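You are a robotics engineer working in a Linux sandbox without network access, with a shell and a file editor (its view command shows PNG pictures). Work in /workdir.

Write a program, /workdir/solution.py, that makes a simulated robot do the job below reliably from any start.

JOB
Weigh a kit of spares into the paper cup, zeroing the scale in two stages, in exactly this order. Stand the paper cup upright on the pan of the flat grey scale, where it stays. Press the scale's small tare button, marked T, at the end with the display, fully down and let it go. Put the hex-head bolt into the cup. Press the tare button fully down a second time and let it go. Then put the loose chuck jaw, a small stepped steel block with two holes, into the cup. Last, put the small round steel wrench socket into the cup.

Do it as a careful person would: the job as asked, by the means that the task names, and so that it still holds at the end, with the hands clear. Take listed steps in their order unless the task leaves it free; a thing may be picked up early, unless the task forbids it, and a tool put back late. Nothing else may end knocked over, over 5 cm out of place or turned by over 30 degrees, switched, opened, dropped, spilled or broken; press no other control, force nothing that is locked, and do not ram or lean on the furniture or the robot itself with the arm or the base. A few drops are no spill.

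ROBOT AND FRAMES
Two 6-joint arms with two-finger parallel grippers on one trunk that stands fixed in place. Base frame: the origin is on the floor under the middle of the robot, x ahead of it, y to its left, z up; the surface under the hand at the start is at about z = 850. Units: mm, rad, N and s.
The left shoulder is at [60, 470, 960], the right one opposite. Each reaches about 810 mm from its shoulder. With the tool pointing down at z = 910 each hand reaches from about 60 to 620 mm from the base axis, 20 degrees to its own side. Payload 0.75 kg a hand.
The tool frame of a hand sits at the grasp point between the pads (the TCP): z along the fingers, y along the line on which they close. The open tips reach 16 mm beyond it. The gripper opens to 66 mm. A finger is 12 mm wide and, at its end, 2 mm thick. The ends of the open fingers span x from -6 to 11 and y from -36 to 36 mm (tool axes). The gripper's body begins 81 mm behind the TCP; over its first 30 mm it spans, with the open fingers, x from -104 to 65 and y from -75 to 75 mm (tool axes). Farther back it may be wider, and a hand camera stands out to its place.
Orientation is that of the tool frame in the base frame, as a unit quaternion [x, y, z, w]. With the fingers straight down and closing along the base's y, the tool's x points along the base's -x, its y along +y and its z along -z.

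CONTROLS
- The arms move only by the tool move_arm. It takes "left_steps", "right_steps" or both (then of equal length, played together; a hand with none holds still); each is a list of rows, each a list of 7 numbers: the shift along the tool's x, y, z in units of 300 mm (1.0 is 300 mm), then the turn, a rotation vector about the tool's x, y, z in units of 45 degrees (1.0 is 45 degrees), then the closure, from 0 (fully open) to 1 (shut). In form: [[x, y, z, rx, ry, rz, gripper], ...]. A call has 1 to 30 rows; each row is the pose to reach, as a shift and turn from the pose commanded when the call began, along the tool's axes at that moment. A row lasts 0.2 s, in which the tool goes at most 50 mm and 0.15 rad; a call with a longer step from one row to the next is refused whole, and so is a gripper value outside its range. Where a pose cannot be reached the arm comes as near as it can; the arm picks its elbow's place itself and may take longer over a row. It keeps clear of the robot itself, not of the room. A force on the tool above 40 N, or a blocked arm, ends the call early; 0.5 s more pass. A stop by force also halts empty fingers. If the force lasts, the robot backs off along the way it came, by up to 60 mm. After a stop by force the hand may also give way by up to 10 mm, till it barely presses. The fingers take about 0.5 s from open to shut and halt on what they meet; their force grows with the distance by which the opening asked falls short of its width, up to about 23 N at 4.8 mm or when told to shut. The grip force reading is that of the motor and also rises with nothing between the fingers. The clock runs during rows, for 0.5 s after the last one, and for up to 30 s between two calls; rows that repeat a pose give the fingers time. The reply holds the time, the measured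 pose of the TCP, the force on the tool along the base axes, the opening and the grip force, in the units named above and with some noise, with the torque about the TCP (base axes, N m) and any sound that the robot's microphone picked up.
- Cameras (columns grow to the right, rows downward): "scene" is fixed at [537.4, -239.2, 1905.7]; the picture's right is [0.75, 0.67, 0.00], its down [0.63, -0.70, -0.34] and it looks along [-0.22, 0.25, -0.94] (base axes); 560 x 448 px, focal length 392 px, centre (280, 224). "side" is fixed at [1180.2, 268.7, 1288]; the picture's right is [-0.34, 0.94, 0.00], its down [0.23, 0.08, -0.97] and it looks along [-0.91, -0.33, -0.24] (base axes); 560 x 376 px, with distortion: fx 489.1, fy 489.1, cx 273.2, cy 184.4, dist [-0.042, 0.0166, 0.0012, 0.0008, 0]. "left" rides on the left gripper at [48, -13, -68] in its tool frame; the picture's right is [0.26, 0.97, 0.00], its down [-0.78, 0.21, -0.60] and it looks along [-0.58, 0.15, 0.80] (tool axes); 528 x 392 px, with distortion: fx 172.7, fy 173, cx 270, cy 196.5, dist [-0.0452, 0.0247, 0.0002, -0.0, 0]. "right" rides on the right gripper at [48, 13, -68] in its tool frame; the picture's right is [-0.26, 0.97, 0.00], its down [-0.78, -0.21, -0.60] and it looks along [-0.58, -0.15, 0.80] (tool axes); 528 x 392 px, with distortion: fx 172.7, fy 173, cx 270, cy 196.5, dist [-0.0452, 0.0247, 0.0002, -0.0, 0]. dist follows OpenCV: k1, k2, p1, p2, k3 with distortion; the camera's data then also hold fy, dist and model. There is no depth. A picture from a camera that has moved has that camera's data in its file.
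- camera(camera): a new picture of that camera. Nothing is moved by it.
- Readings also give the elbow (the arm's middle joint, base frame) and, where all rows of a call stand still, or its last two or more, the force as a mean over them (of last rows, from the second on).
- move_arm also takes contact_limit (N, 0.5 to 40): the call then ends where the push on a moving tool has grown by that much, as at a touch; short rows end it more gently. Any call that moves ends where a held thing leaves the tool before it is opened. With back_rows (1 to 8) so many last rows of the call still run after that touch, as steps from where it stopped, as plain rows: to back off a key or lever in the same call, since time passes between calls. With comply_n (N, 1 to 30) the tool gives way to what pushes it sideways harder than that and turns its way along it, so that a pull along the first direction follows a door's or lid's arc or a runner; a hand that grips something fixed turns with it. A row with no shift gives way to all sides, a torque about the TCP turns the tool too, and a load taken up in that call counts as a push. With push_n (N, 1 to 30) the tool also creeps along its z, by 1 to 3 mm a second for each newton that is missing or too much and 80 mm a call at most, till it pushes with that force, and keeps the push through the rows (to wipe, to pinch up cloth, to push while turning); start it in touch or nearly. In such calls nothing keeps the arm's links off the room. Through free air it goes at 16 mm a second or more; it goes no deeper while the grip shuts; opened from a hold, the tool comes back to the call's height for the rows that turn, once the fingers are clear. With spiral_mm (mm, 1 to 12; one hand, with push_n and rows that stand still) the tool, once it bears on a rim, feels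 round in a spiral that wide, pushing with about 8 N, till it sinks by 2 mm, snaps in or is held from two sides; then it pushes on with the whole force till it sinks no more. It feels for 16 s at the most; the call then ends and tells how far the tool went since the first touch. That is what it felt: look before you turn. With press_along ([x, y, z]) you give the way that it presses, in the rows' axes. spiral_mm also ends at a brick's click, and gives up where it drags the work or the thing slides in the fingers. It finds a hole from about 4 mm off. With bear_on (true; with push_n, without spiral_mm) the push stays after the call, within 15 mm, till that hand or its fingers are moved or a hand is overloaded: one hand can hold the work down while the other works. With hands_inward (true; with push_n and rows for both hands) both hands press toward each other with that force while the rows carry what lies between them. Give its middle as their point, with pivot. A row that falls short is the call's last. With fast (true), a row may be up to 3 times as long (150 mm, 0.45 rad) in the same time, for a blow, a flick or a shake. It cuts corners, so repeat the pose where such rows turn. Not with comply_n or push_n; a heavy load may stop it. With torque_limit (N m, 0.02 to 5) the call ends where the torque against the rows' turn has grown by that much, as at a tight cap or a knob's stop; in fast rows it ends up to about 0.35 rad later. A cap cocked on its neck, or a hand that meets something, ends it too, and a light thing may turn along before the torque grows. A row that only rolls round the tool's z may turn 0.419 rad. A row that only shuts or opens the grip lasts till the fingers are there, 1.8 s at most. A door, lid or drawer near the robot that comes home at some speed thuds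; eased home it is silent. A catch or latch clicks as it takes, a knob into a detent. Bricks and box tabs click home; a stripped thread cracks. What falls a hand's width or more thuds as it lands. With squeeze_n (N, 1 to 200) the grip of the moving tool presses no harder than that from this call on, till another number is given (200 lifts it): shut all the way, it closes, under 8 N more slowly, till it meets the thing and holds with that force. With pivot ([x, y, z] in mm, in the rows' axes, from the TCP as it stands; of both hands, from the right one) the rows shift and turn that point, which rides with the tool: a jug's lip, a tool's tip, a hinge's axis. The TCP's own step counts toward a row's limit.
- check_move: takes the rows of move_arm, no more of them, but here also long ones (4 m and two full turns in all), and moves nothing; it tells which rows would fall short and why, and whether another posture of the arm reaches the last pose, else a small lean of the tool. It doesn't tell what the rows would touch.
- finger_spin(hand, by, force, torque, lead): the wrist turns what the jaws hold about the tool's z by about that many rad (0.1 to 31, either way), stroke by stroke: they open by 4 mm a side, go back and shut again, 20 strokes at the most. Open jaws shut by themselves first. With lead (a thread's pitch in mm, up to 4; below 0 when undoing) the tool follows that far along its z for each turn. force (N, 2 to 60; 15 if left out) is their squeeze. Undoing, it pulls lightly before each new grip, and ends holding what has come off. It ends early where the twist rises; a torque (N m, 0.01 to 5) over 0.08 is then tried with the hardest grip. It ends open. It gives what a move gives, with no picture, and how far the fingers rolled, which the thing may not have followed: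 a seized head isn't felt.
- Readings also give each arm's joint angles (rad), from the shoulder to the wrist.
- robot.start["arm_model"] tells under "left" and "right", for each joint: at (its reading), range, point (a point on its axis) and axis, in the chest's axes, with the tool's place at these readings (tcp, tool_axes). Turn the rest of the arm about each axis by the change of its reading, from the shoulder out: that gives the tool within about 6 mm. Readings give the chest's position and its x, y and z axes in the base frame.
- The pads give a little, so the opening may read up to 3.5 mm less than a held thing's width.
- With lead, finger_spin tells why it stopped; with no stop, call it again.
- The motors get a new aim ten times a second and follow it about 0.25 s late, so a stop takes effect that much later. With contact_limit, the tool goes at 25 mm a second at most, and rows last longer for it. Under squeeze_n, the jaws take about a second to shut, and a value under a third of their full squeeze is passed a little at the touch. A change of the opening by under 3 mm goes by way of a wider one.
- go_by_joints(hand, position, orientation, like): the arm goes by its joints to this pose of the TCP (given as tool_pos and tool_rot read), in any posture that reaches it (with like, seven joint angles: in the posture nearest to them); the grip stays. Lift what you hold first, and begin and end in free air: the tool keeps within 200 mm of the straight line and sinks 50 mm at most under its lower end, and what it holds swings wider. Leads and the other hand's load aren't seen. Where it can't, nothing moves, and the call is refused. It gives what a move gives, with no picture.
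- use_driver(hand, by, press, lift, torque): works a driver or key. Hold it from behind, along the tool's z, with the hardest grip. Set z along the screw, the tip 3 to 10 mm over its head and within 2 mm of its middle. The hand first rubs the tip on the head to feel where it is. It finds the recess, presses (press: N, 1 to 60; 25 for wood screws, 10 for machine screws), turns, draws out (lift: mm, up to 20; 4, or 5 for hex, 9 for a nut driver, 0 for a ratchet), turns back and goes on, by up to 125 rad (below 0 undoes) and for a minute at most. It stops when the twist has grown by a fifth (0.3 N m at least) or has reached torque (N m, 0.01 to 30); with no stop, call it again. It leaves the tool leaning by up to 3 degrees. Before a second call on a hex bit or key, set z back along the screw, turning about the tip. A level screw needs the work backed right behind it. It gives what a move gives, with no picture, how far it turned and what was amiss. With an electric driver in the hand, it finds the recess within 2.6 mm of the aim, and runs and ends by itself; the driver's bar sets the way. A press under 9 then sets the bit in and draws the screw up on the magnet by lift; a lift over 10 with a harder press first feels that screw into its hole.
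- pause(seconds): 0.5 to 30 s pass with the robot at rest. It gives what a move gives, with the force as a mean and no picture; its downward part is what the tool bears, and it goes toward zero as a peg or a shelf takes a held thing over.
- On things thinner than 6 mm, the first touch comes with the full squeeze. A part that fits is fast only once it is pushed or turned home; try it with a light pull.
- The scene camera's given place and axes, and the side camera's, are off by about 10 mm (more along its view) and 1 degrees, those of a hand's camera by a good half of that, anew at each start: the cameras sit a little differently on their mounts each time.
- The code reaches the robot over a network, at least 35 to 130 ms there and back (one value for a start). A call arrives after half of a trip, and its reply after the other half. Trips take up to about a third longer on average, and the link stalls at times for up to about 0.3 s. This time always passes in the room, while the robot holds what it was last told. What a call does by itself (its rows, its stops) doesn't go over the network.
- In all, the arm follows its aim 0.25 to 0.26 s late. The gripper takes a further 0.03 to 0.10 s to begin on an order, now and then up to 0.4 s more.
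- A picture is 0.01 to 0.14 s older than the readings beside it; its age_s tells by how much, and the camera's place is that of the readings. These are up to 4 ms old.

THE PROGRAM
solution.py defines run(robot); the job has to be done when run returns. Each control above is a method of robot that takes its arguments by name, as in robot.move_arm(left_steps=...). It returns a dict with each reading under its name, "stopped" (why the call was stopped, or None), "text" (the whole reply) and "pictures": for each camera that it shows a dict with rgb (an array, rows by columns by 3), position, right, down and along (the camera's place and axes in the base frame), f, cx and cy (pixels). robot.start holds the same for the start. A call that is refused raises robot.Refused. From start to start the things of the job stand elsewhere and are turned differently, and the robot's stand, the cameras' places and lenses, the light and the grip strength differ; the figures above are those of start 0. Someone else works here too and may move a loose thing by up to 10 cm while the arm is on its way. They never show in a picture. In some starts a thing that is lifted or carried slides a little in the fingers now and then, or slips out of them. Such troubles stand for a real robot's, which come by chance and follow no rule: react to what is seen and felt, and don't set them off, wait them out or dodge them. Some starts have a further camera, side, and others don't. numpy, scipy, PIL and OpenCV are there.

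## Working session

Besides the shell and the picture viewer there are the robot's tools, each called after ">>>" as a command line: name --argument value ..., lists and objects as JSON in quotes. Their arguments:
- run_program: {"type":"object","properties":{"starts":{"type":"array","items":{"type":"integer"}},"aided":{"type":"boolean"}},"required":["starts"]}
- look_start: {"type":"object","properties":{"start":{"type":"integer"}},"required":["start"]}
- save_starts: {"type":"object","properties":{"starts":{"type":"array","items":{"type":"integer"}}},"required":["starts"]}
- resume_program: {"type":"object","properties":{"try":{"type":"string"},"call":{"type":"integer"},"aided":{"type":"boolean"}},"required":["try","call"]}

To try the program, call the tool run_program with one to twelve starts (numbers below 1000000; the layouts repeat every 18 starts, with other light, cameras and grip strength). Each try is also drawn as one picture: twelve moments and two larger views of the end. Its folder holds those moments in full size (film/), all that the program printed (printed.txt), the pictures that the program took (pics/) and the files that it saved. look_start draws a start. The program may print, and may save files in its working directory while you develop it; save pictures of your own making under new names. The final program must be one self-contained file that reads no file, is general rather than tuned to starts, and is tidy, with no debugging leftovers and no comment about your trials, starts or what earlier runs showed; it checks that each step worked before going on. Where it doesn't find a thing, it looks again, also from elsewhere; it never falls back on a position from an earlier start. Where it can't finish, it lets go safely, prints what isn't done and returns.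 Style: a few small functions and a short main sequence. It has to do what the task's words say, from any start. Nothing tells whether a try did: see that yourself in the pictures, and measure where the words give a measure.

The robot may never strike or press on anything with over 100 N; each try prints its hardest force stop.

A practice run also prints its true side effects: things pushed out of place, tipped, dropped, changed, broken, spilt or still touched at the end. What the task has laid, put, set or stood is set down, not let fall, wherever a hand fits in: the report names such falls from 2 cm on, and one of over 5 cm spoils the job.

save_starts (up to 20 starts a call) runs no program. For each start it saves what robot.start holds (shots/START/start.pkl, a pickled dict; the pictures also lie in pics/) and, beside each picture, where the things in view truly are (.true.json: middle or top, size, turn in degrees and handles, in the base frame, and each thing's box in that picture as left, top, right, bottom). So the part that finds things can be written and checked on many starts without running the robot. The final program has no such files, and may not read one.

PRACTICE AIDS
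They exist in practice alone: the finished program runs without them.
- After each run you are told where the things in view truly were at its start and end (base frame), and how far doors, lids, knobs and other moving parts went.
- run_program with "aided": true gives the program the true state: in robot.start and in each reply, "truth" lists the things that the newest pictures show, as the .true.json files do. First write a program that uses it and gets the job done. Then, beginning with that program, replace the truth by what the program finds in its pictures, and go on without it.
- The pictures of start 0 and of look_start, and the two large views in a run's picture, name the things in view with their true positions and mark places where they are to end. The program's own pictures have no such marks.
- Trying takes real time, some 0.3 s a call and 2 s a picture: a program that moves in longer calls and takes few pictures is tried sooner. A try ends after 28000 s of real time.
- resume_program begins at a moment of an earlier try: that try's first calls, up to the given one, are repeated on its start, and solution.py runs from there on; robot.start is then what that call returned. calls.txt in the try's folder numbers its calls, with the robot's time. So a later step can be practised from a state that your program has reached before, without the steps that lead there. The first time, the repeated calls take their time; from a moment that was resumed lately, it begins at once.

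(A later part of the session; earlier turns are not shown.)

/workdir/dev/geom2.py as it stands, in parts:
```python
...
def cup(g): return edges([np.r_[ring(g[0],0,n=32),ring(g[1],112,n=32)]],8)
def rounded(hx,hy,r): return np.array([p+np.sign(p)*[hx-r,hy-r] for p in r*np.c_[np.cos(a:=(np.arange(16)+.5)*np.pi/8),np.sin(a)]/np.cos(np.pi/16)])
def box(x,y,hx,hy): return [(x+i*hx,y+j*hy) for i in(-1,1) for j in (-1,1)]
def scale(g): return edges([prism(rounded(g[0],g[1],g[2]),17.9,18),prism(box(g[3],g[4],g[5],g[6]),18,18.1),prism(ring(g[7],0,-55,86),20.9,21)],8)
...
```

View /workdir/view/a.png

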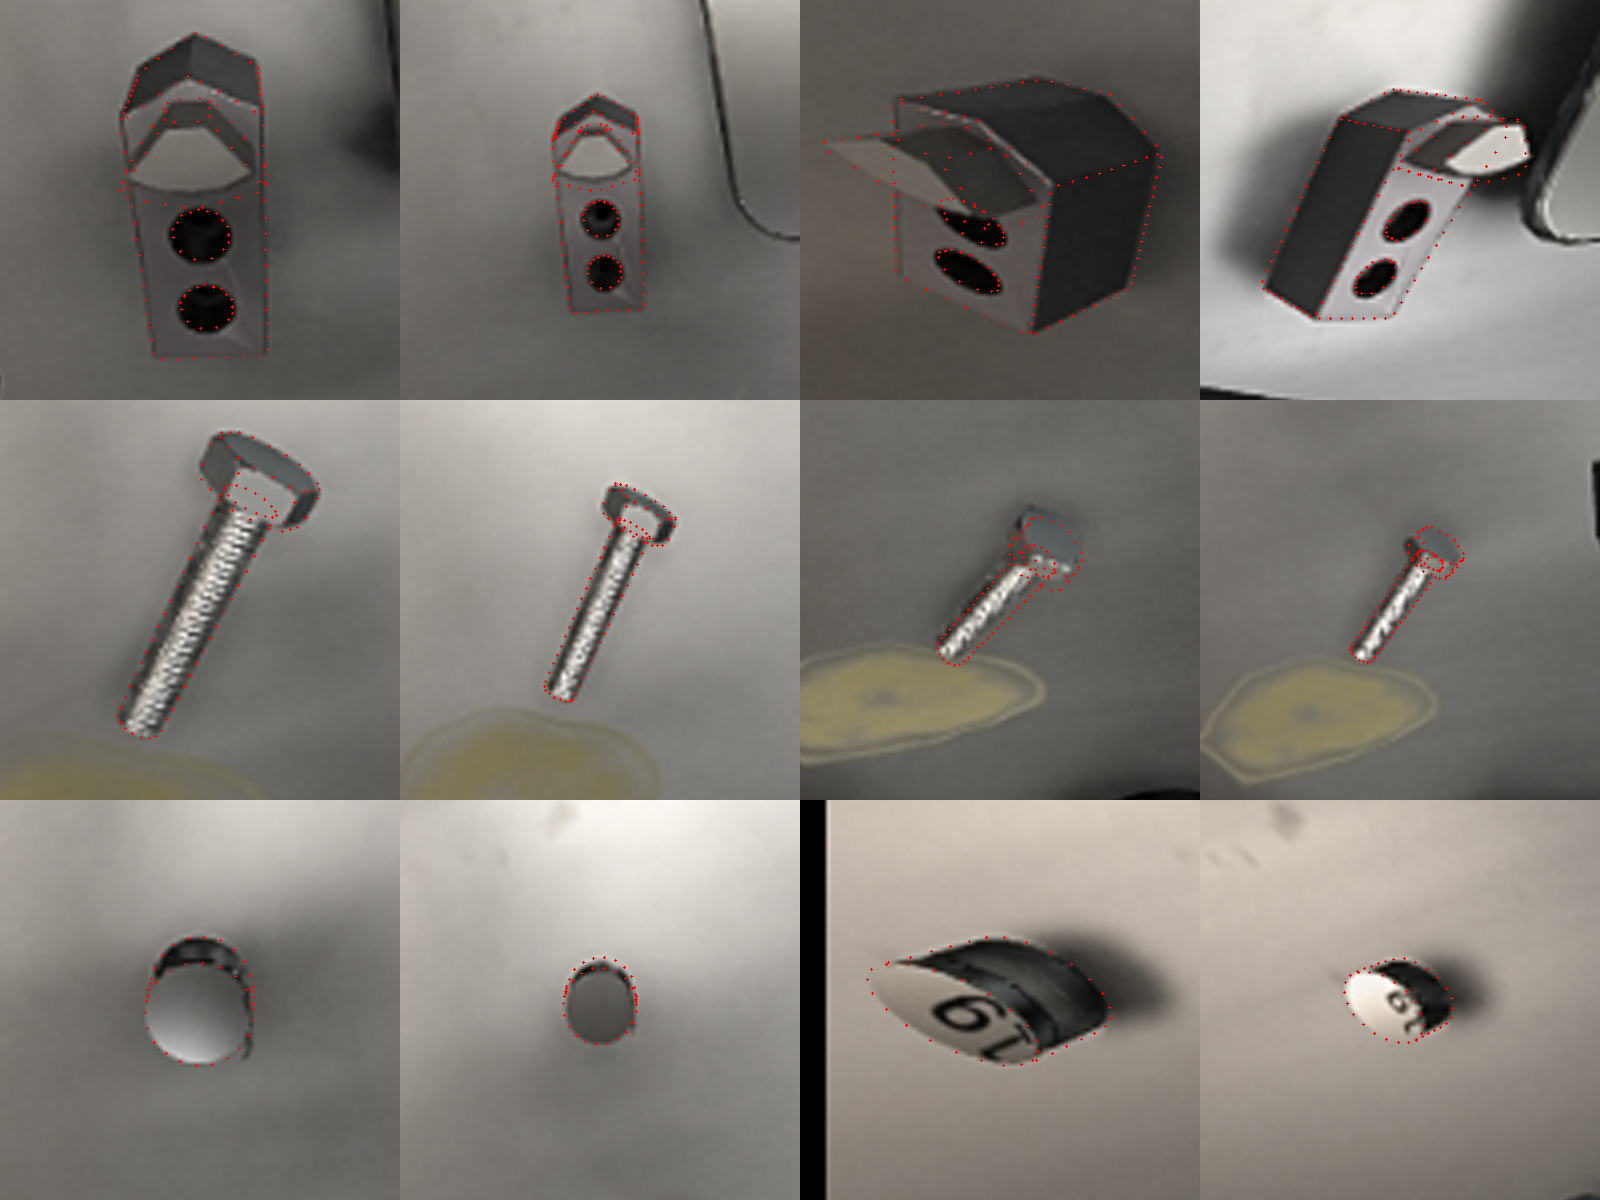

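```bash
cd /workdir/dev; python3 - <<'E'
s=open('geom2.py').read()
i=s.index('def rounded'); j=s.index('\n',i)
s=s[:i]+'''def rounded(hx,hy,r):
    a=(np.arange(16)+.5)*np.pi/8; p=r*np.c_[np.cos(a),np.sin(a)]/np.cos(np.pi/16); return p+np.sign(p)*[hx-r,hy-r]'''+s[j:]
open('geom2.py','w').write(s)
E
time python3 geom2.py
```

```text
[ 1.99  7.04  1.79 15.41]
[0.84 0.98 0.89 0.97 0.8  0.97 0.9  0.98 0.96 0.89 0.96 0.96 0.87 0.93 0.86 0.97 0.85 0.94 0.89 0.87 0.84 0.97 0.9  0.91 0.82 0.95 0.92 0.98 0.97 0.99 0.96 0.94 0.86 0.97 0.96 0.96 0.95 0.92 0.87
 0.94] [ 0.58 -0.26  1.24] [-0.18 -0.2  -0.29] [10.66  8.73 11.58]
[ 84.83 109.18  18.     0.31  85.79  30.38  11.3    9.07] [[ 0.63 -0.28  1.2   0.  ]
 [ 1.34 -0.37  2.22 -0.  ]
 [ 2.09 -0.7   1.12 -0.  ]
 [ 0.12 -0.62  2.12 -0.  ]
 [ 0.44 -0.09  0.63  0.  ]
 [ 1.21  0.73  1.28  0.  ]
 [ 2.68  1.87  1.61  0.  ]
 [ 2.34  1.64  1.62  0.  ]
 [ 1.41  1.26  3.14 -0.  ]]
1 [-0.86  1.18 -0.43  0.  ] 0.28451008967619856
2 [1.13 0.26 0.67 0.  ] 0.914293145673113
3 [ 1.6  -2.    1.51  0.  ] 0.8309736238273576
7 [-0.31 -3.53  3.18  0.  ] 0.5967466016777515
12 [-1.53  0.93 -0.24  0.  ] 0.32704487582784464
13 [ 1.34 -2.12  3.95  0.  ] 0.9614328019997812
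real	0m26.985s
user	0m24.890s
sys	0m3.858s
```

```bash
cd /workdir; ls; ls dev runs view; cat dev/vis.py; cat dev/common.py
```

```text
dev
pics
runs
shots
solution.py
start0
view
dev:
base.py
cal_0_left.pkl
cal_0_right.pkl
cal_3_left.pkl
cal_3_right.pkl
cal_5_left.pkl
cal_5_right.pkl
common.py
fingerfit.py
geom.py
geom2.py
jointfit.py
kin.py
lag.py
posefit.py
poses.pkl
tips.py
vis.py

runs:
002_start0
003_start0
003_start3
003_start5
004_start17

view:
a.png
b.png
left0.png
right0.png
scenes0.png
scenes1.png
scenes2.png
side0.png
import cv2
import numpy as np
from scipy.ndimage import gaussian_filter, map_coordinates
from scipy.optimize import least_squares
from scipy.spatial import ConvexHull
from scipy.spatial.transform import Rotation as Rot

BENCH = 850.0
UP = np.array([0.0, 0.0, 1.0])
norm = np.linalg.norm


def unit(v):
    return v / norm(v, axis=-1, keepdims=True)


def ring(radius, z, x=0.0, y=0.0, n=16):
    a = np.arange(n) * 2 * np.pi / n
    return np.c_[x + radius * np.cos(a), y + radius * np.sin(a), np.full(n, z)]


def prism(outline, *levels):
    return np.array([(p[0], p[1], z) for p in outline for z in levels])


def edges(pieces, step):
    rows = []
    for corners in pieces:
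        hull = ConvexHull(corners)
        for i, k in np.ndindex(hull.neighbors.shape):
            j = hull.neighbors[i, k]
            a, b = corners[np.delete(hull.simplices[i], k)]
            faces = hull.equations[[i, j], :3]
            if i < j and faces[0] @ faces[1] < 0.9999:
                n = max(1, round(norm(b - a) / step))
                rows += [(a + (b - a) * (t + 0.5) / n, unit(b - a), *faces) for t in range(n)]
    return np.array(rows)


def placed(shape, pose):
    pose = np.asarray(pose, float)[..., None, None, :]
    c, s = np.cos(pose[..., 3]), np.sin(pose[..., 3])
    x, y, z = np.moveaxis(shape, -1, 0)
    out = np.stack(np.broadcast_arrays(c * x - s * y, s * x + c * y, z), -1)
    out[..., :1, :] += pose[..., :3]
    return out


class View:
    def __init__(self, picture):
        self.picture = picture
        self.position = picture["position"]
        self.axes = np.array([picture[k] for k in ("right", "down", "along")])
        image = np.sqrt(picture["rgb"].astype("f4") + 8)
        slope = [gaussian_filter(image, (s, s, 0), order=(0, 1, 0)) + 1j * gaussian_filter(image, (s, s, 0), order=(1, 0, 0)) for s in (0.8, 2.5)]
        field = ((slope[0] - slope[1]) ** 2).mean(-1)
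        self.field = gaussian_filter(field, 0.6)
        self.floor = max(0.04 ** 2, 6 * np.median(abs(self.field)))
        self.sharp = self.field / (abs(self.field) + self.floor)
        self.soft = gaussian_filter(self.sharp, 1.2)
        self.open = np.pad(np.ones(np.subtract(field.shape, 6), bool), 3)

    def project(self, points):
        p = self.picture
        local = (points - self.position) @ self.axes.T
        z = (local[..., 0] + 1j * local[..., 1]) / np.maximum(local[..., 2], 1)
        k, r2 = p.get("dist", (0, 0)), np.minimum(abs(z) ** 2, 4)
        return p["f"] * z * (1 + k[0] * r2 + k[1] * r2 ** 2) + p["cx"] - 0.5 + 1j * (p["cy"] - 0.5)

    def at(self, image, px):
        h, w = image.shape[:2]
        return image[np.clip(np.rint(px.imag), 0, h - 1).astype(int), np.clip(np.rint(px.real), 0, w - 1).astype(int)]

    def trace(self, shape):
        point, tangent, face1, face2 = np.moveaxis(shape, -2, 0)
        sight = self.position - point
        front1, front2 = (face1 * sight).sum(-1) > 0, (face2 * sight).sum(-1) > 0
        drawn = (front1 != front2) | front1 & ((face1 * face2).sum(-1) < 0.85)
        px = self.project(point)
        normal = 1j * (self.project(point + 0.1 * tangent) - px) + 1e-9
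        return px, normal / abs(normal), drawn

    def score(self, shape, field):
        px, normal, drawn = self.trace(shape)
        seen = drawn & self.at(self.open, px)
        match = (self.at(field, px) / normal ** 2).real
        return (match * seen).sum(-1) / np.maximum(seen.sum(-1), 0.7 * drawn.sum(-1) + 1)

    def snap(self, shape, reach):
        px, normal, drawn = self.trace(shape)
        steps = np.arange(-reach, reach + 0.1, 0.2)
        probe = px[:, None] + normal[:, None] * steps
        match = (map_coordinates(self.field, [probe.imag, probe.real], order=1) / normal[:, None] ** 2).real
        best = (gaussian_filter(match, (0, 2)) * np.exp(-(steps / reach) ** 2)).argmax(1)
        strength = np.maximum(match[np.arange(len(px)), best], 0)
        weight = strength / (strength + self.floor) * drawn * self.at(self.open, px)
        return px + normal * steps[best], weight / normal


def fit(scene, start, spread, reaches=(4, 3, 2)):
    x = np.array(start, float)
    for reach in reaches:
        found = [view.snap(shape, reach) for view, shape in scene(x)]

        def misfit(x):
            gaps = [((view.project(shape[:, 0]) - px) * across).real for (view, shape), (px, across) in zip(scene(x), found)]
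            return np.concatenate([*gaps, (x - start) / spread])

        x = least_squares(misfit, x, loss="soft_l1", f_scale=0.5, x_scale=spread, max_nfev=8).x
    return x
import json,pickle,numpy as np,cv2,glob,os
def load(s): return pickle.load(open(f'/workdir/shots/{s}/start.pkl','rb'))
def truth(s):
    T={}
    for f in sorted(glob.glob(f'/workdir/shots/{s}/pics/*.true.json')):
        cam=os.path.basename(f).split('_')[1].split('.')[0]
        for t in json.load(open(f))['things']:
            e=T.setdefault(t['name'],dict(t)); e.setdefault('boxes',{})[cam]=t.get('box')
    return T
def save(name,img): cv2.imwrite(f'/workdir/view/{name}.png',np.ascontiguousarray(img[...,::-1]))
def grid(ims,n):
    h=max(i.shape[0] for i in ims); w=max(i.shape[1] for i in ims)
    o=np.zeros((h*((len(ims)+n-1)//n),w*n,3),np.uint8)
    for k,i in enumerate(ims): o[k//n*h:k//n*h+i.shape[0],k%n*w:k%n*w+i.shape[1]]=i
    return o
def label(im,t):
    im=np.ascontiguousarray(im).copy(); cv2.putText(im,str(t),(4,16),0,.55,(255,0,255),2); return im
from scipy.spatial.transform import Rotation as Rot
def proj(p,X):
    X=np.asarray(X,float); d=X-p['position']
    x,y,z=d@p['right'],d@p['down'],d@p['along']
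    x,y=x/z,y/z; k=p.get('dist',np.zeros(5)); r=x*x+y*y; s=1+k[0]*r+k[1]*r*r+k[4]*r**3
    u=x*s+2*k[2]*x*y+k[3]*(r+2*x*x); v=y*s+k[2]*(r+2*y*y)+2*k[3]*x*y
    return np.stack([p['f']*u+p['cx'],p.get('fy',p['f'])*v+p['cy']],-1)
def crop(im,c,r,z):
    M=np.array([[z,0,(r-c[0])*z],[0,z,(r-c[1])*z]],float)
    return cv2.warpAffine(im,M,(2*r*z,2*r*z),flags=cv2.INTER_CUBIC)
def ortho(p,c,half,z,res=1):
    g=np.arange(-half,half,res); X,Y=np.meshgrid(c[0]+g,c[1]+g,indexing='ij')
    uv=proj(p,np.stack([X,Y,np.full_like(X,z)],-1)).astype('f4')
    return cv2.remap(p['rgb'],uv[...,0],uv[...,1],cv2.INTER_CUBIC)
np.set_printoptions(suppress=True,linewidth=200,precision=2)
def overlay(v,shapes,c=None,r=50,z=4):
    P=[v.trace(s) for s in shapes]
    if c is None: c=P[0][0].mean()
    im=crop(v.picture['rgb'],(c.real,c.imag),r,z)
    for px,n,d in P:
        for q in px[d]: cv2.circle(im,(int(round((q.real-c.real+r)*z)),int(round((q.imag-c.imag+r)*z))),1,(255,0,0),-1)
    return im
```

```bash
cd /workdir; cat dev/base.py; cat dev/kin.py; cat dev/geom.py; cat dev/geom2.py; cat dev/jointfit.py; cat dev/fingerfit.py
```

```text
import numpy as np, pickle, time
from scipy.spatial.transform import Rotation as Rot
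LOG=[]
def unit(v): return np.asarray(v,float)/np.linalg.norm(v)
class Arm:
    def __init__(s,robot,h):
        s.robot,s.h,s.r,s.g=robot,h,robot.start,0
        s.sh=np.array([60,470 if h=='left' else -470,960.])
        s.cp,s.cR=s.p,s.R
    @property
    def p(s): return np.array(s.r[s.h+'_tool_pos'])
    @property
    def R(s): return Rot.from_quat(s.r[s.h+'_tool_rot'])
    def att(s,p,yaw,lean=0,margin=585):
        out=unit([*(np.array(p)-s.sh)[:2],0])
        while True:
            R=Rot.from_rotvec(np.cross(out,[0,0,1])*np.radians(lean))*Rot.from_euler('z',yaw,degrees=True)*Rot.from_euler('y',180,degrees=True)
            if np.linalg.norm(p-R.apply([0,0,200])-s.sh)<margin or lean>80: return R
            lean+=1
    def head(s,p): d=np.array(p)-s.sh; return np.degrees(np.arctan2(d[1],d[0]))
    def go(s,p,R,g=None,step=30,hold=0,**k):
        if g is not None: s.g=g
        p=np.array(p,float)
        d=s.cR.inv().apply(p-s.cp); w=(s.cR.inv()*R).as_rotvec()
        n=int(max(1,np.ceil(np.linalg.norm(d)/step),np.ceil(np.linalg.norm(w)/.11)))
        rows=[[*(d*i/n/300),*(w*i/n/(np.pi/4)),s.g] for i in range(1,n+1)]
        rows+=rows[-1:]*hold
        t=time.time()
        s.r=s.robot.move_arm(**{s.h+'_steps':rows},**k)
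        s.cp,s.cR=p,R
        print(s.h,'want',np.round(p,1),'err',(s.p-p).round(1),np.degrees((s.R*R.inv()).as_rotvec()).round(1),s.r[s.h+'_wrist_force'],s.r[s.h+'_finger_gap'],s.r['stopped'],s.r['clock'],round(time.time()-t,2))
        extra=[l for l in s.r['text'].split('\n') if not l.startswith(('left_','right_','chest','clock','left joints','right joints'))]
        if extra: print('   ',extra)
    def shot(s,tag,cam=None):
        r=s.robot.camera(camera=cam or s.h)
        LOG.append((tag,dict(r),dict(s.r)))
from common import *
def fk(m,q):
    R=Rot.identity();t=np.zeros(3)
    for a,p,ax,qq in zip(m['at'],m['point'],m['axis'],q):
        if not np.any(ax): continue
        r=Rot.from_rotvec(np.array(ax)/np.linalg.norm(ax)*(qq-a)); t=t+R.apply(p-r.apply(p)); R=R*r
    return R.apply(m['tcp'])+t+[0,0,960],R*Rot.from_matrix(np.array(m['tool_axes']).T)
if __name__=='__main__':
    L=pickle.load(open('../runs/003_start3/log.pkl','rb')); M=load(3)['arm_model']
    for t,r,rd in L[::3]:
        h=t.split()[0]; p,R=fk(M[h],rd[h+'_joint angles']); print((p-rd[h+'_tool_pos']).round(1),np.degrees((R*Rot.from_quat(rd[h+'_tool_rot']).inv()).as_rotvec()).round(2), r['pictures'][h]['age_s'], Rot.from_quat(rd[h+'_tool_rot']).inv().apply(r['pictures'][h]['position']-rd[h+'_tool_pos']).round(1))
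from common import *
from vis import *
import copy
from kin import fk
J=[0,1,3,4,5,6]
def toolaxes(h):
    s=1 if h=='left' else -1; r=unit(np.array([.256*s,.9667,0])); a=unit(np.array([-.577,.153*s,.802])); return np.array([48,-13*s,-68.]),np.array([r,np.cross(a,r),a])
def calview(p,rd,h,M,x,d):
    qq=np.array(rd[h+'_joint angles']); tp=np.array(rd[h+'_tool_pos']); R=Rot.from_quat(rd[h+'_tool_rot'])
    q2=qq.copy(); q2[J]+=np.radians(x[:6]); a,A=fk(M[h],qq); b,B=fk(M[h],q2); tp=tp+b-a+x[6:9]; R=B*A.inv()*R
    v=View(p); c,ax=toolaxes(h); v.position=tp+R.apply(c+d); v.axes=R.apply(ax); return v
def jaw(g):
    L,W,H,c,h1,h2,hr,s0,s1,sw,H2,nose=g
    body=[(L,W),(L,-W),(c,W),(c,-W),(-L,nose),(-L,-nose)]
    step=[(s0,W),(s0,-W),(s0+2.5,0),(s1,sw),(s1,-sw)]
    return edges([prism(body,0,H),prism(step,H,H2),prism(ring(hr,0,h1,n=10),H-.1,H),prism(ring(hr,0,h2,n=10),H-.1,H)],3)
def bolt(g):
    R,hl,r,L,t=g
    head=prism(ring(R,0,n=6),-L,-L+hl)[:,[2,0,1]]; sh=prism(ring(r,0,n=16),-L+hl,L)[:,[2,0,1]]
    T=Rot.from_euler('y',t,degrees=True)
    return edges([T.apply(head),T.apply(sh)],3)
def socket(g): return edges([prism(ring(g[0],0,n=20),0,g[1])],3)
if __name__=='__main__':
    L=pickle.load(open('../runs/002_start0/log.pkl','rb')); M=load(0)['arm_model']; T=truth(0)
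    x=np.array([0.7,1.1,-0.7,-2.2,-1.5,0.4,-5.9,1.8,7.8]); d=np.array([.5,.1,6.1])
    V=[calview(r['pictures']['right'],rd,'right',M,x,d) for t,r,rd in L[:14]]
    ims=[]
    for name,sh,z,idx in (('spare chuck jaw',jaw([25,10.5,26,-19,0,14,4.7,-12,-22,3,36,.5]),850,(10,9,3,11)),('bolt',bolt([9.8,7,5,29,4]),857,(8,7,12,11)),('socket',socket([10,14]),850,(12,11,10,9))):
        t=T[name]
        for i in idx:
            v=V[i]; p0=np.r_[t['centre'][:2],z,np.radians(t['yaw'])]
            G=p0+np.c_[np.mgrid[-10:10.1,-10:10.1].reshape(2,-1).T,np.zeros((441,2))]; p=G[v.score(placed(sh,G),v.sharp).argmax()]
            p=fit(lambda p:[(v,placed(sh,p))],p,np.array([10,10,.3,.1]),(2,2)); print(name,i,p-p0,v.score(placed(sh,p),v.sharp).round(2))
            ims.append(overlay(v,[placed(sh,p)]))
    save('a',grid(ims,4))
from geom import *
def finger(g,gap,s):
    a,b,c,d,e=g; y=gap/2+.5
    return np.array([(5.2,y,0),(-5.2,y,0),(5.2,y+e,0),(-5.2,y+e,0),(5.2+a,y+c,-22),(-5.2-b,y+c,-22),(5.2+a,y+d,-22),(-5.2-b,y+d,-22)])*[1,s,1]
def fshape(g,gap=66):
    a,b,c,d,e=g; rows=[]
    for s in (1,-1):
        y=gap/2+.5; P=np.array([(5.2+a,y+d,-20),(5.2,y,0),(-5.2,y,0),(-5.2-b,y+c,-20)])*[1,s,1]
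        for p,q in zip(P,P[1:]): rows+=[(p+(q-p)*t,unit(q-p),UP,-UP) for t in np.linspace(.1,.9,8)]
    return np.array(rows)
V=[]
for s in range(20):
    d=load(s)
    for h in ('left','right'):
        v=View(d['pictures'][h]); c,ax=toolaxes(h); v.position=c-[5,0,16]; v.axes=ax; V.append(v)
g=np.array([3.3,3.9,0,11,0]); G=np.c_[np.mgrid[-14:14.1:1.5,-14:14.1:1.5,-16:16.1:2].reshape(3,-1).T]; G=np.c_[G,np.zeros(len(G))]
sh=fshape(g); D=[]
for v in V:
    p=G[v.score(placed(sh,G),v.soft).argmax()][:3]; D.append(fit(lambda p:[(v,placed(sh,np.r_[p,0]))],p,np.full(3,20.),(3,2)))
D=np.array(D)
x=fit(lambda x:[(v,placed(fshape([x[0],x[1],x[2],x[3],0]),np.r_[x[4+3*i:7+3*i],0])) for i,v in enumerate(V[:16])],np.r_[g[:4],D[:16].ravel()],np.r_[[2]*4,[5]*48],(2,2))
print(x[:4]); sh=fshape([*x[:4],0]); S=[]
for i,v in enumerate(V):
    D[i]=fit(lambda p:[(v,placed(sh,np.r_[p,0]))],D[i],np.full(3,20.),(2,2)); S.append(v.score(placed(sh,np.r_[D[i],0]),v.sharp))
print(np.array(S),D[::2].mean(0),D[1::2].mean(0),np.abs(D).max(0))
# cup and scale
def cup(g): return edges([np.r_[ring(g[0],0,n=32),ring(g[1],112,n=32)]],8)
def rounded(hx,hy,r):
    a=(np.arange(16)+.5)*np.pi/8; p=r*np.c_[np.cos(a),np.sin(a)]/np.cos(np.pi/16); return p+np.sign(p)*[hx-r,hy-r]
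def box(x,y,hx,hy): return [(x+i*hx,y+j*hy) for i in(-1,1) for j in (-1,1)]
def scale(g): return edges([prism(rounded(g[0],g[1],g[2]),17.9,18),prism(box(g[3],g[4],g[5],g[6]),18,18.1),prism(ring(g[7],0,-55,86),20.9,21)],8)
ims=[]
L=pickle.load(open('../runs/003_start5/log.pkl','rb')); T=truth(5); C={**pickle.load(open('cal_5_left.pkl','rb')),**pickle.load(open('cal_5_right.pkl','rb'))}
def mk(i):
    v=View(C[i]); return v
g0=np.array([84.5,109.5,18,3,86,29,12,9.7]); idx=[1,2,3,8,12,14,15,16,21]; W=[mk(i) for i in idx]
for v in W: v.open&=cv2.dilate(cv2.morphologyEx((v.picture['rgb'].mean(-1)<45).astype('u1'),cv2.MORPH_OPEN,np.ones((7,7))),np.ones((9,9)))==0
sh0=scale(g0)
def sc(g):
    s=scale(g); return s if len(s)==len(sh0) else sh0
def defo(g):
    s=sh0.copy(); P=s[:,0]; o=P[:,2]<18.001; dsp=(abs(P[:,0]-3)<30)&(abs(P[:,1]-86)<13)&(P[:,2]<19); b=P[:,2]>20; o&=~dsp
    P[o,:2]*=g[:2]/g0[:2]; P[dsp,:2]=(P[dsp,:2]-g0[3:5])*g[5:7]/g0[5:7]+g[3:5]; P[b,:2]=(P[b,:2]-[-55,86])*g[7]/g0[7]+[-55,86]; return s
p0=np.r_[T['parts scale']['centre'][:2],850,0]
x=fit(lambda x:[(v,placed(defo(x[:8]),x[8+4*i:12+4*i])) for i,v in enumerate(W)],np.r_[g0,np.tile(p0,len(W))],np.r_[.05,.05,1,3,3,3,3,3,np.tile([5,5,5,.05],len(W))],(3,2,2))
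print(x[:8],x[8:].reshape(-1,4)-p0)
for i in (3,7): ims.append(overlay(W[i],[placed(defo(x[:8]),x[8+4*i:12+4*i])],r=110,z=2))
cs=cup([29,44.5]); p0=np.r_[T['paper cup']['centre'][:2],850,0]
for i in range(26):
    v=mk(i); s=v.score(placed(cs,p0),v.soft); px=v.project(p0[:3]+56*UP)
    if s>.2 and 40<px.real<490 and 30<px.imag<330 and len(ims)<8:
        p=fit(lambda p:[(v,placed(cs,p))],p0,np.array([10,10,2,.01]),(4,2)); print(i,p-p0,v.score(placed(cs,p),v.sharp)); ims.append(overlay(v,[placed(cs,p)],r=55,z=4))
L=pickle.load(open('../runs/002_start0/log.pkl','rb'))
for k,v in enumerate([View(load(15)['pictures']['side']),View(load(13)['pictures']['side'])]):
    p0=np.r_[truth((15,13)[k])['paper cup']['centre'][:2],850,0]; G=p0+np.c_[np.mgrid[-30:31:30,-30:31,-30:31].reshape(3,-1).T,np.zeros(3*61*61)]; p=G[v.score(placed(cs,G),v.sharp).argmax()]
    p=fit(lambda p:[(v,placed(cs,p))],p,np.array([30,10,10,.01]),(2,2)); ims.append(overlay(v,[placed(cs,p)],r=55,z=4))
save('a',grid(ims[:2]+ims[-6:],4))
from fingerfit import *
from kin import fk
np.set_printoptions(suppress=True,linewidth=200)
out=pickle.load(open('poses.pkl','rb')); G=np.array([5.38,3.3,11,-3.9,0]); g=[3,86,29,12,9.7]
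def tview(p,q,d,tp,R):
    v=dict(p); v['position']=tp+R.apply(q['position']+d+[5,0,0])
    for k in ('right','down','along'): v[k]=R.apply(q[k]/np.linalg.norm(q[k]))
    return v
J=[0,1,3,4,5,6]
for s in (0,3,5):
    L=pickle.load(open(f'../runs/003_start{s}/log.pkl','rb')); sc=truth(s)['parts scale']['centre']; X,Tn=model(sc,g); M=load(s)['arm_model']
    for h in ('right','left'):
        idx=[i for i,l in enumerate(L) if l[0].startswith(h)]
        gray=np.max([L[i][1]['pictures'][h]['rgb'].astype('f4').mean(-1) for i in idx],0)
        q=toolcam(L[idx[0]][1]['pictures'][h],L[idx[0]][2],h); d=ffit(gray,q,G)[0]
        good=[i for i in idx if out[s,i][3]>55]; obs={i:(out[s,i][4],*out[s,i][5]) for i in good}
        def view(i,x,mode):
            rd=L[i][2]; qq=np.array(rd[h+'_joint angles']); tp=np.array(rd[h+'_tool_pos']); R=Rot.from_quat(rd[h+'_tool_rot'])
            if mode=='joint':
                q2=qq.copy(); q2[J]+=np.radians(x[:6]); a,A=fk(M[h],qq); b,B=fk(M[h],q2); tp=tp+b-a+x[6:9]; R=B*A.inv()*R
            else: R=Rot.from_rotvec(np.radians(x[:3]))*R*Rot.from_rotvec(np.radians(x[3:6])); tp=tp+x[6:9]
            return tview(L[i][1]['pictures'][h],q,d,tp,R)
        for mode,wp in (('joint',1),('joint',.02),('const',.02)):
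            x=np.zeros(9); ob=dict(obs)
            for it in range(4):
                f=lambda x:np.concatenate([w*((proj(view(i,x,mode),X)-tg)*n).sum(1) for i,(w,tg,n) in ob.items()]+[x[:6]/5,x[6:]*wp*10])
                r=least_squares(f,x,loss='cauchy',f_scale=1); x=r.x
                ob={}
                for i in idx:
                    _,w,_,_,(tg,n)=fit(view(i,x,mode),np.zeros(3),X,Tn,np.zeros(6),(3,)); ob[i]=(w,tg,n)
            W=np.concatenate([o[0] for o in ob.values()]); res=f(x)[:-9][W>.9]
            print(s,h,mode,wp,'cam',(d+[5,0,0]).round(1),'x',x.round(1),'res50/80',np.percentile(np.abs(res),[50,80]).round(2))
            if mode=='joint' and wp<1: pickle.dump({i:view(i,x,mode) for i in idx},open(f'cal_{s}_{h}.pkl','wb'))
from posefit import *
NOM={'left':1,'right':-1}
def toolcam(p,rd,h):
    R=Rot.from_quat(rd[h+'_tool_rot']); q=dict(p); s=NOM[h]
    q['position']=np.array([48,-13*s,-68.]); q['right']=np.array([.256*s,.9667,0]); q['along']=np.array([-.577,.153*s,.802]); q['down']=np.cross(q['along'],q['right']); return q
def fmodel(g,gap=66):
    o=[]
    for s in (1,-1):
        y=gap/2+.5
        a=np.array([g[0],s*y,16]); b=np.array([-5,s*y,16])
        o+=[line(a,b,8),line(a,a+[g[1],s*g[2],-20],12),line(b,b+[g[3],s*g[4],-20],12)]
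    return np.vstack([a for a,b in o]),np.vstack([b for a,b in o])
def snap(g,q,X,Tn,reach):
    u=proj(q,X); t=proj(q,X+Tn*.1)-u; t/=np.linalg.norm(t,axis=1)[:,None]; n=t[:,::-1]*[1,-1]
    s=np.arange(-reach-1,reach+1.1,.25); P=u[:,None]+s[None,:,None]*n[:,None]
    v=map_coordinates(g,[P[...,1],P[...,0]],order=1)
    e=gaussian_filter((v[:,4:]-v[:,:-4])**2,(0,2)); return u+s[2:-2][e.argmax(1)][:,None]*n,n
def ffit(gray,q,g):
    X,Tn=fmodel(g); G=gaussian_filter(gray,.7); gx,gy=cv2.Sobel(np.log(G+10),-1,1,0),cv2.Sobel(np.log(G+10),-1,0,1)
    gx,gy=gaussian_filter(gx,1),gaussian_filter(gy,1)
    u=proj(q,X); t=proj(q,X+Tn*.1)-u; t/=np.linalg.norm(t,axis=1)[:,None]; n=t[:,::-1]*[1,-1]
    D=np.mgrid[-14:14.1:1,-14:14.1:1,-16:16.1:2].reshape(3,-1).T
    U=np.round(proj(q,X-D[:,None])).astype(int); sc=np.minimum(np.abs(gx[U[...,1],U[...,0]]*n[:,0]+gy[U[...,1],U[...,0]]*n[:,1]),1.5).mean(1)
    d=D[sc.argmax()]
    for reach in (3,2,2):
        tg,n=snap(G,q,X-d,Tn,reach); r=least_squares(lambda d:((proj(q,X-d)-tg)*n).sum(1),d,loss='soft_l1',f_scale=.5); d=r.x
    return d,tg,n,r.fun
if __name__=='__main__':
    g=np.array([5,6,3,-1,0.])
    V=[]
    for s in range(20):
        d=load(s)
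        for h in NOM: V.append((s,h,d['pictures'][h]['rgb'].astype('f4').mean(-1),toolcam(d['pictures'][h],d,h)))
    for it in range(3):
        F=[ffit(gr,q,g) for s,h,gr,q in V]
        def f(x):
            X,_=fmodel(np.r_[x[:4],0]); return np.concatenate([((proj(v[3],X-x[4+3*i:7+3*i])-F[i][1])*F[i][2]).sum(1) for i,v in enumerate(V)])
        r=least_squares(f,np.r_[g[:4],np.concatenate([a[0] for a in F])],loss='soft_l1',f_scale=.3); g=np.r_[r.x[:4],0]; print(g.round(2),np.median(np.abs(r.fun)))
    D=np.array([a[0] for a in F]); print(np.c_[D[::2],D[1::2],np.array([np.std(a[3]) for a in F]).reshape(-1,2)].round(1)); print(D[::2].mean(0),D[1::2].mean(0),D.std(0))
```

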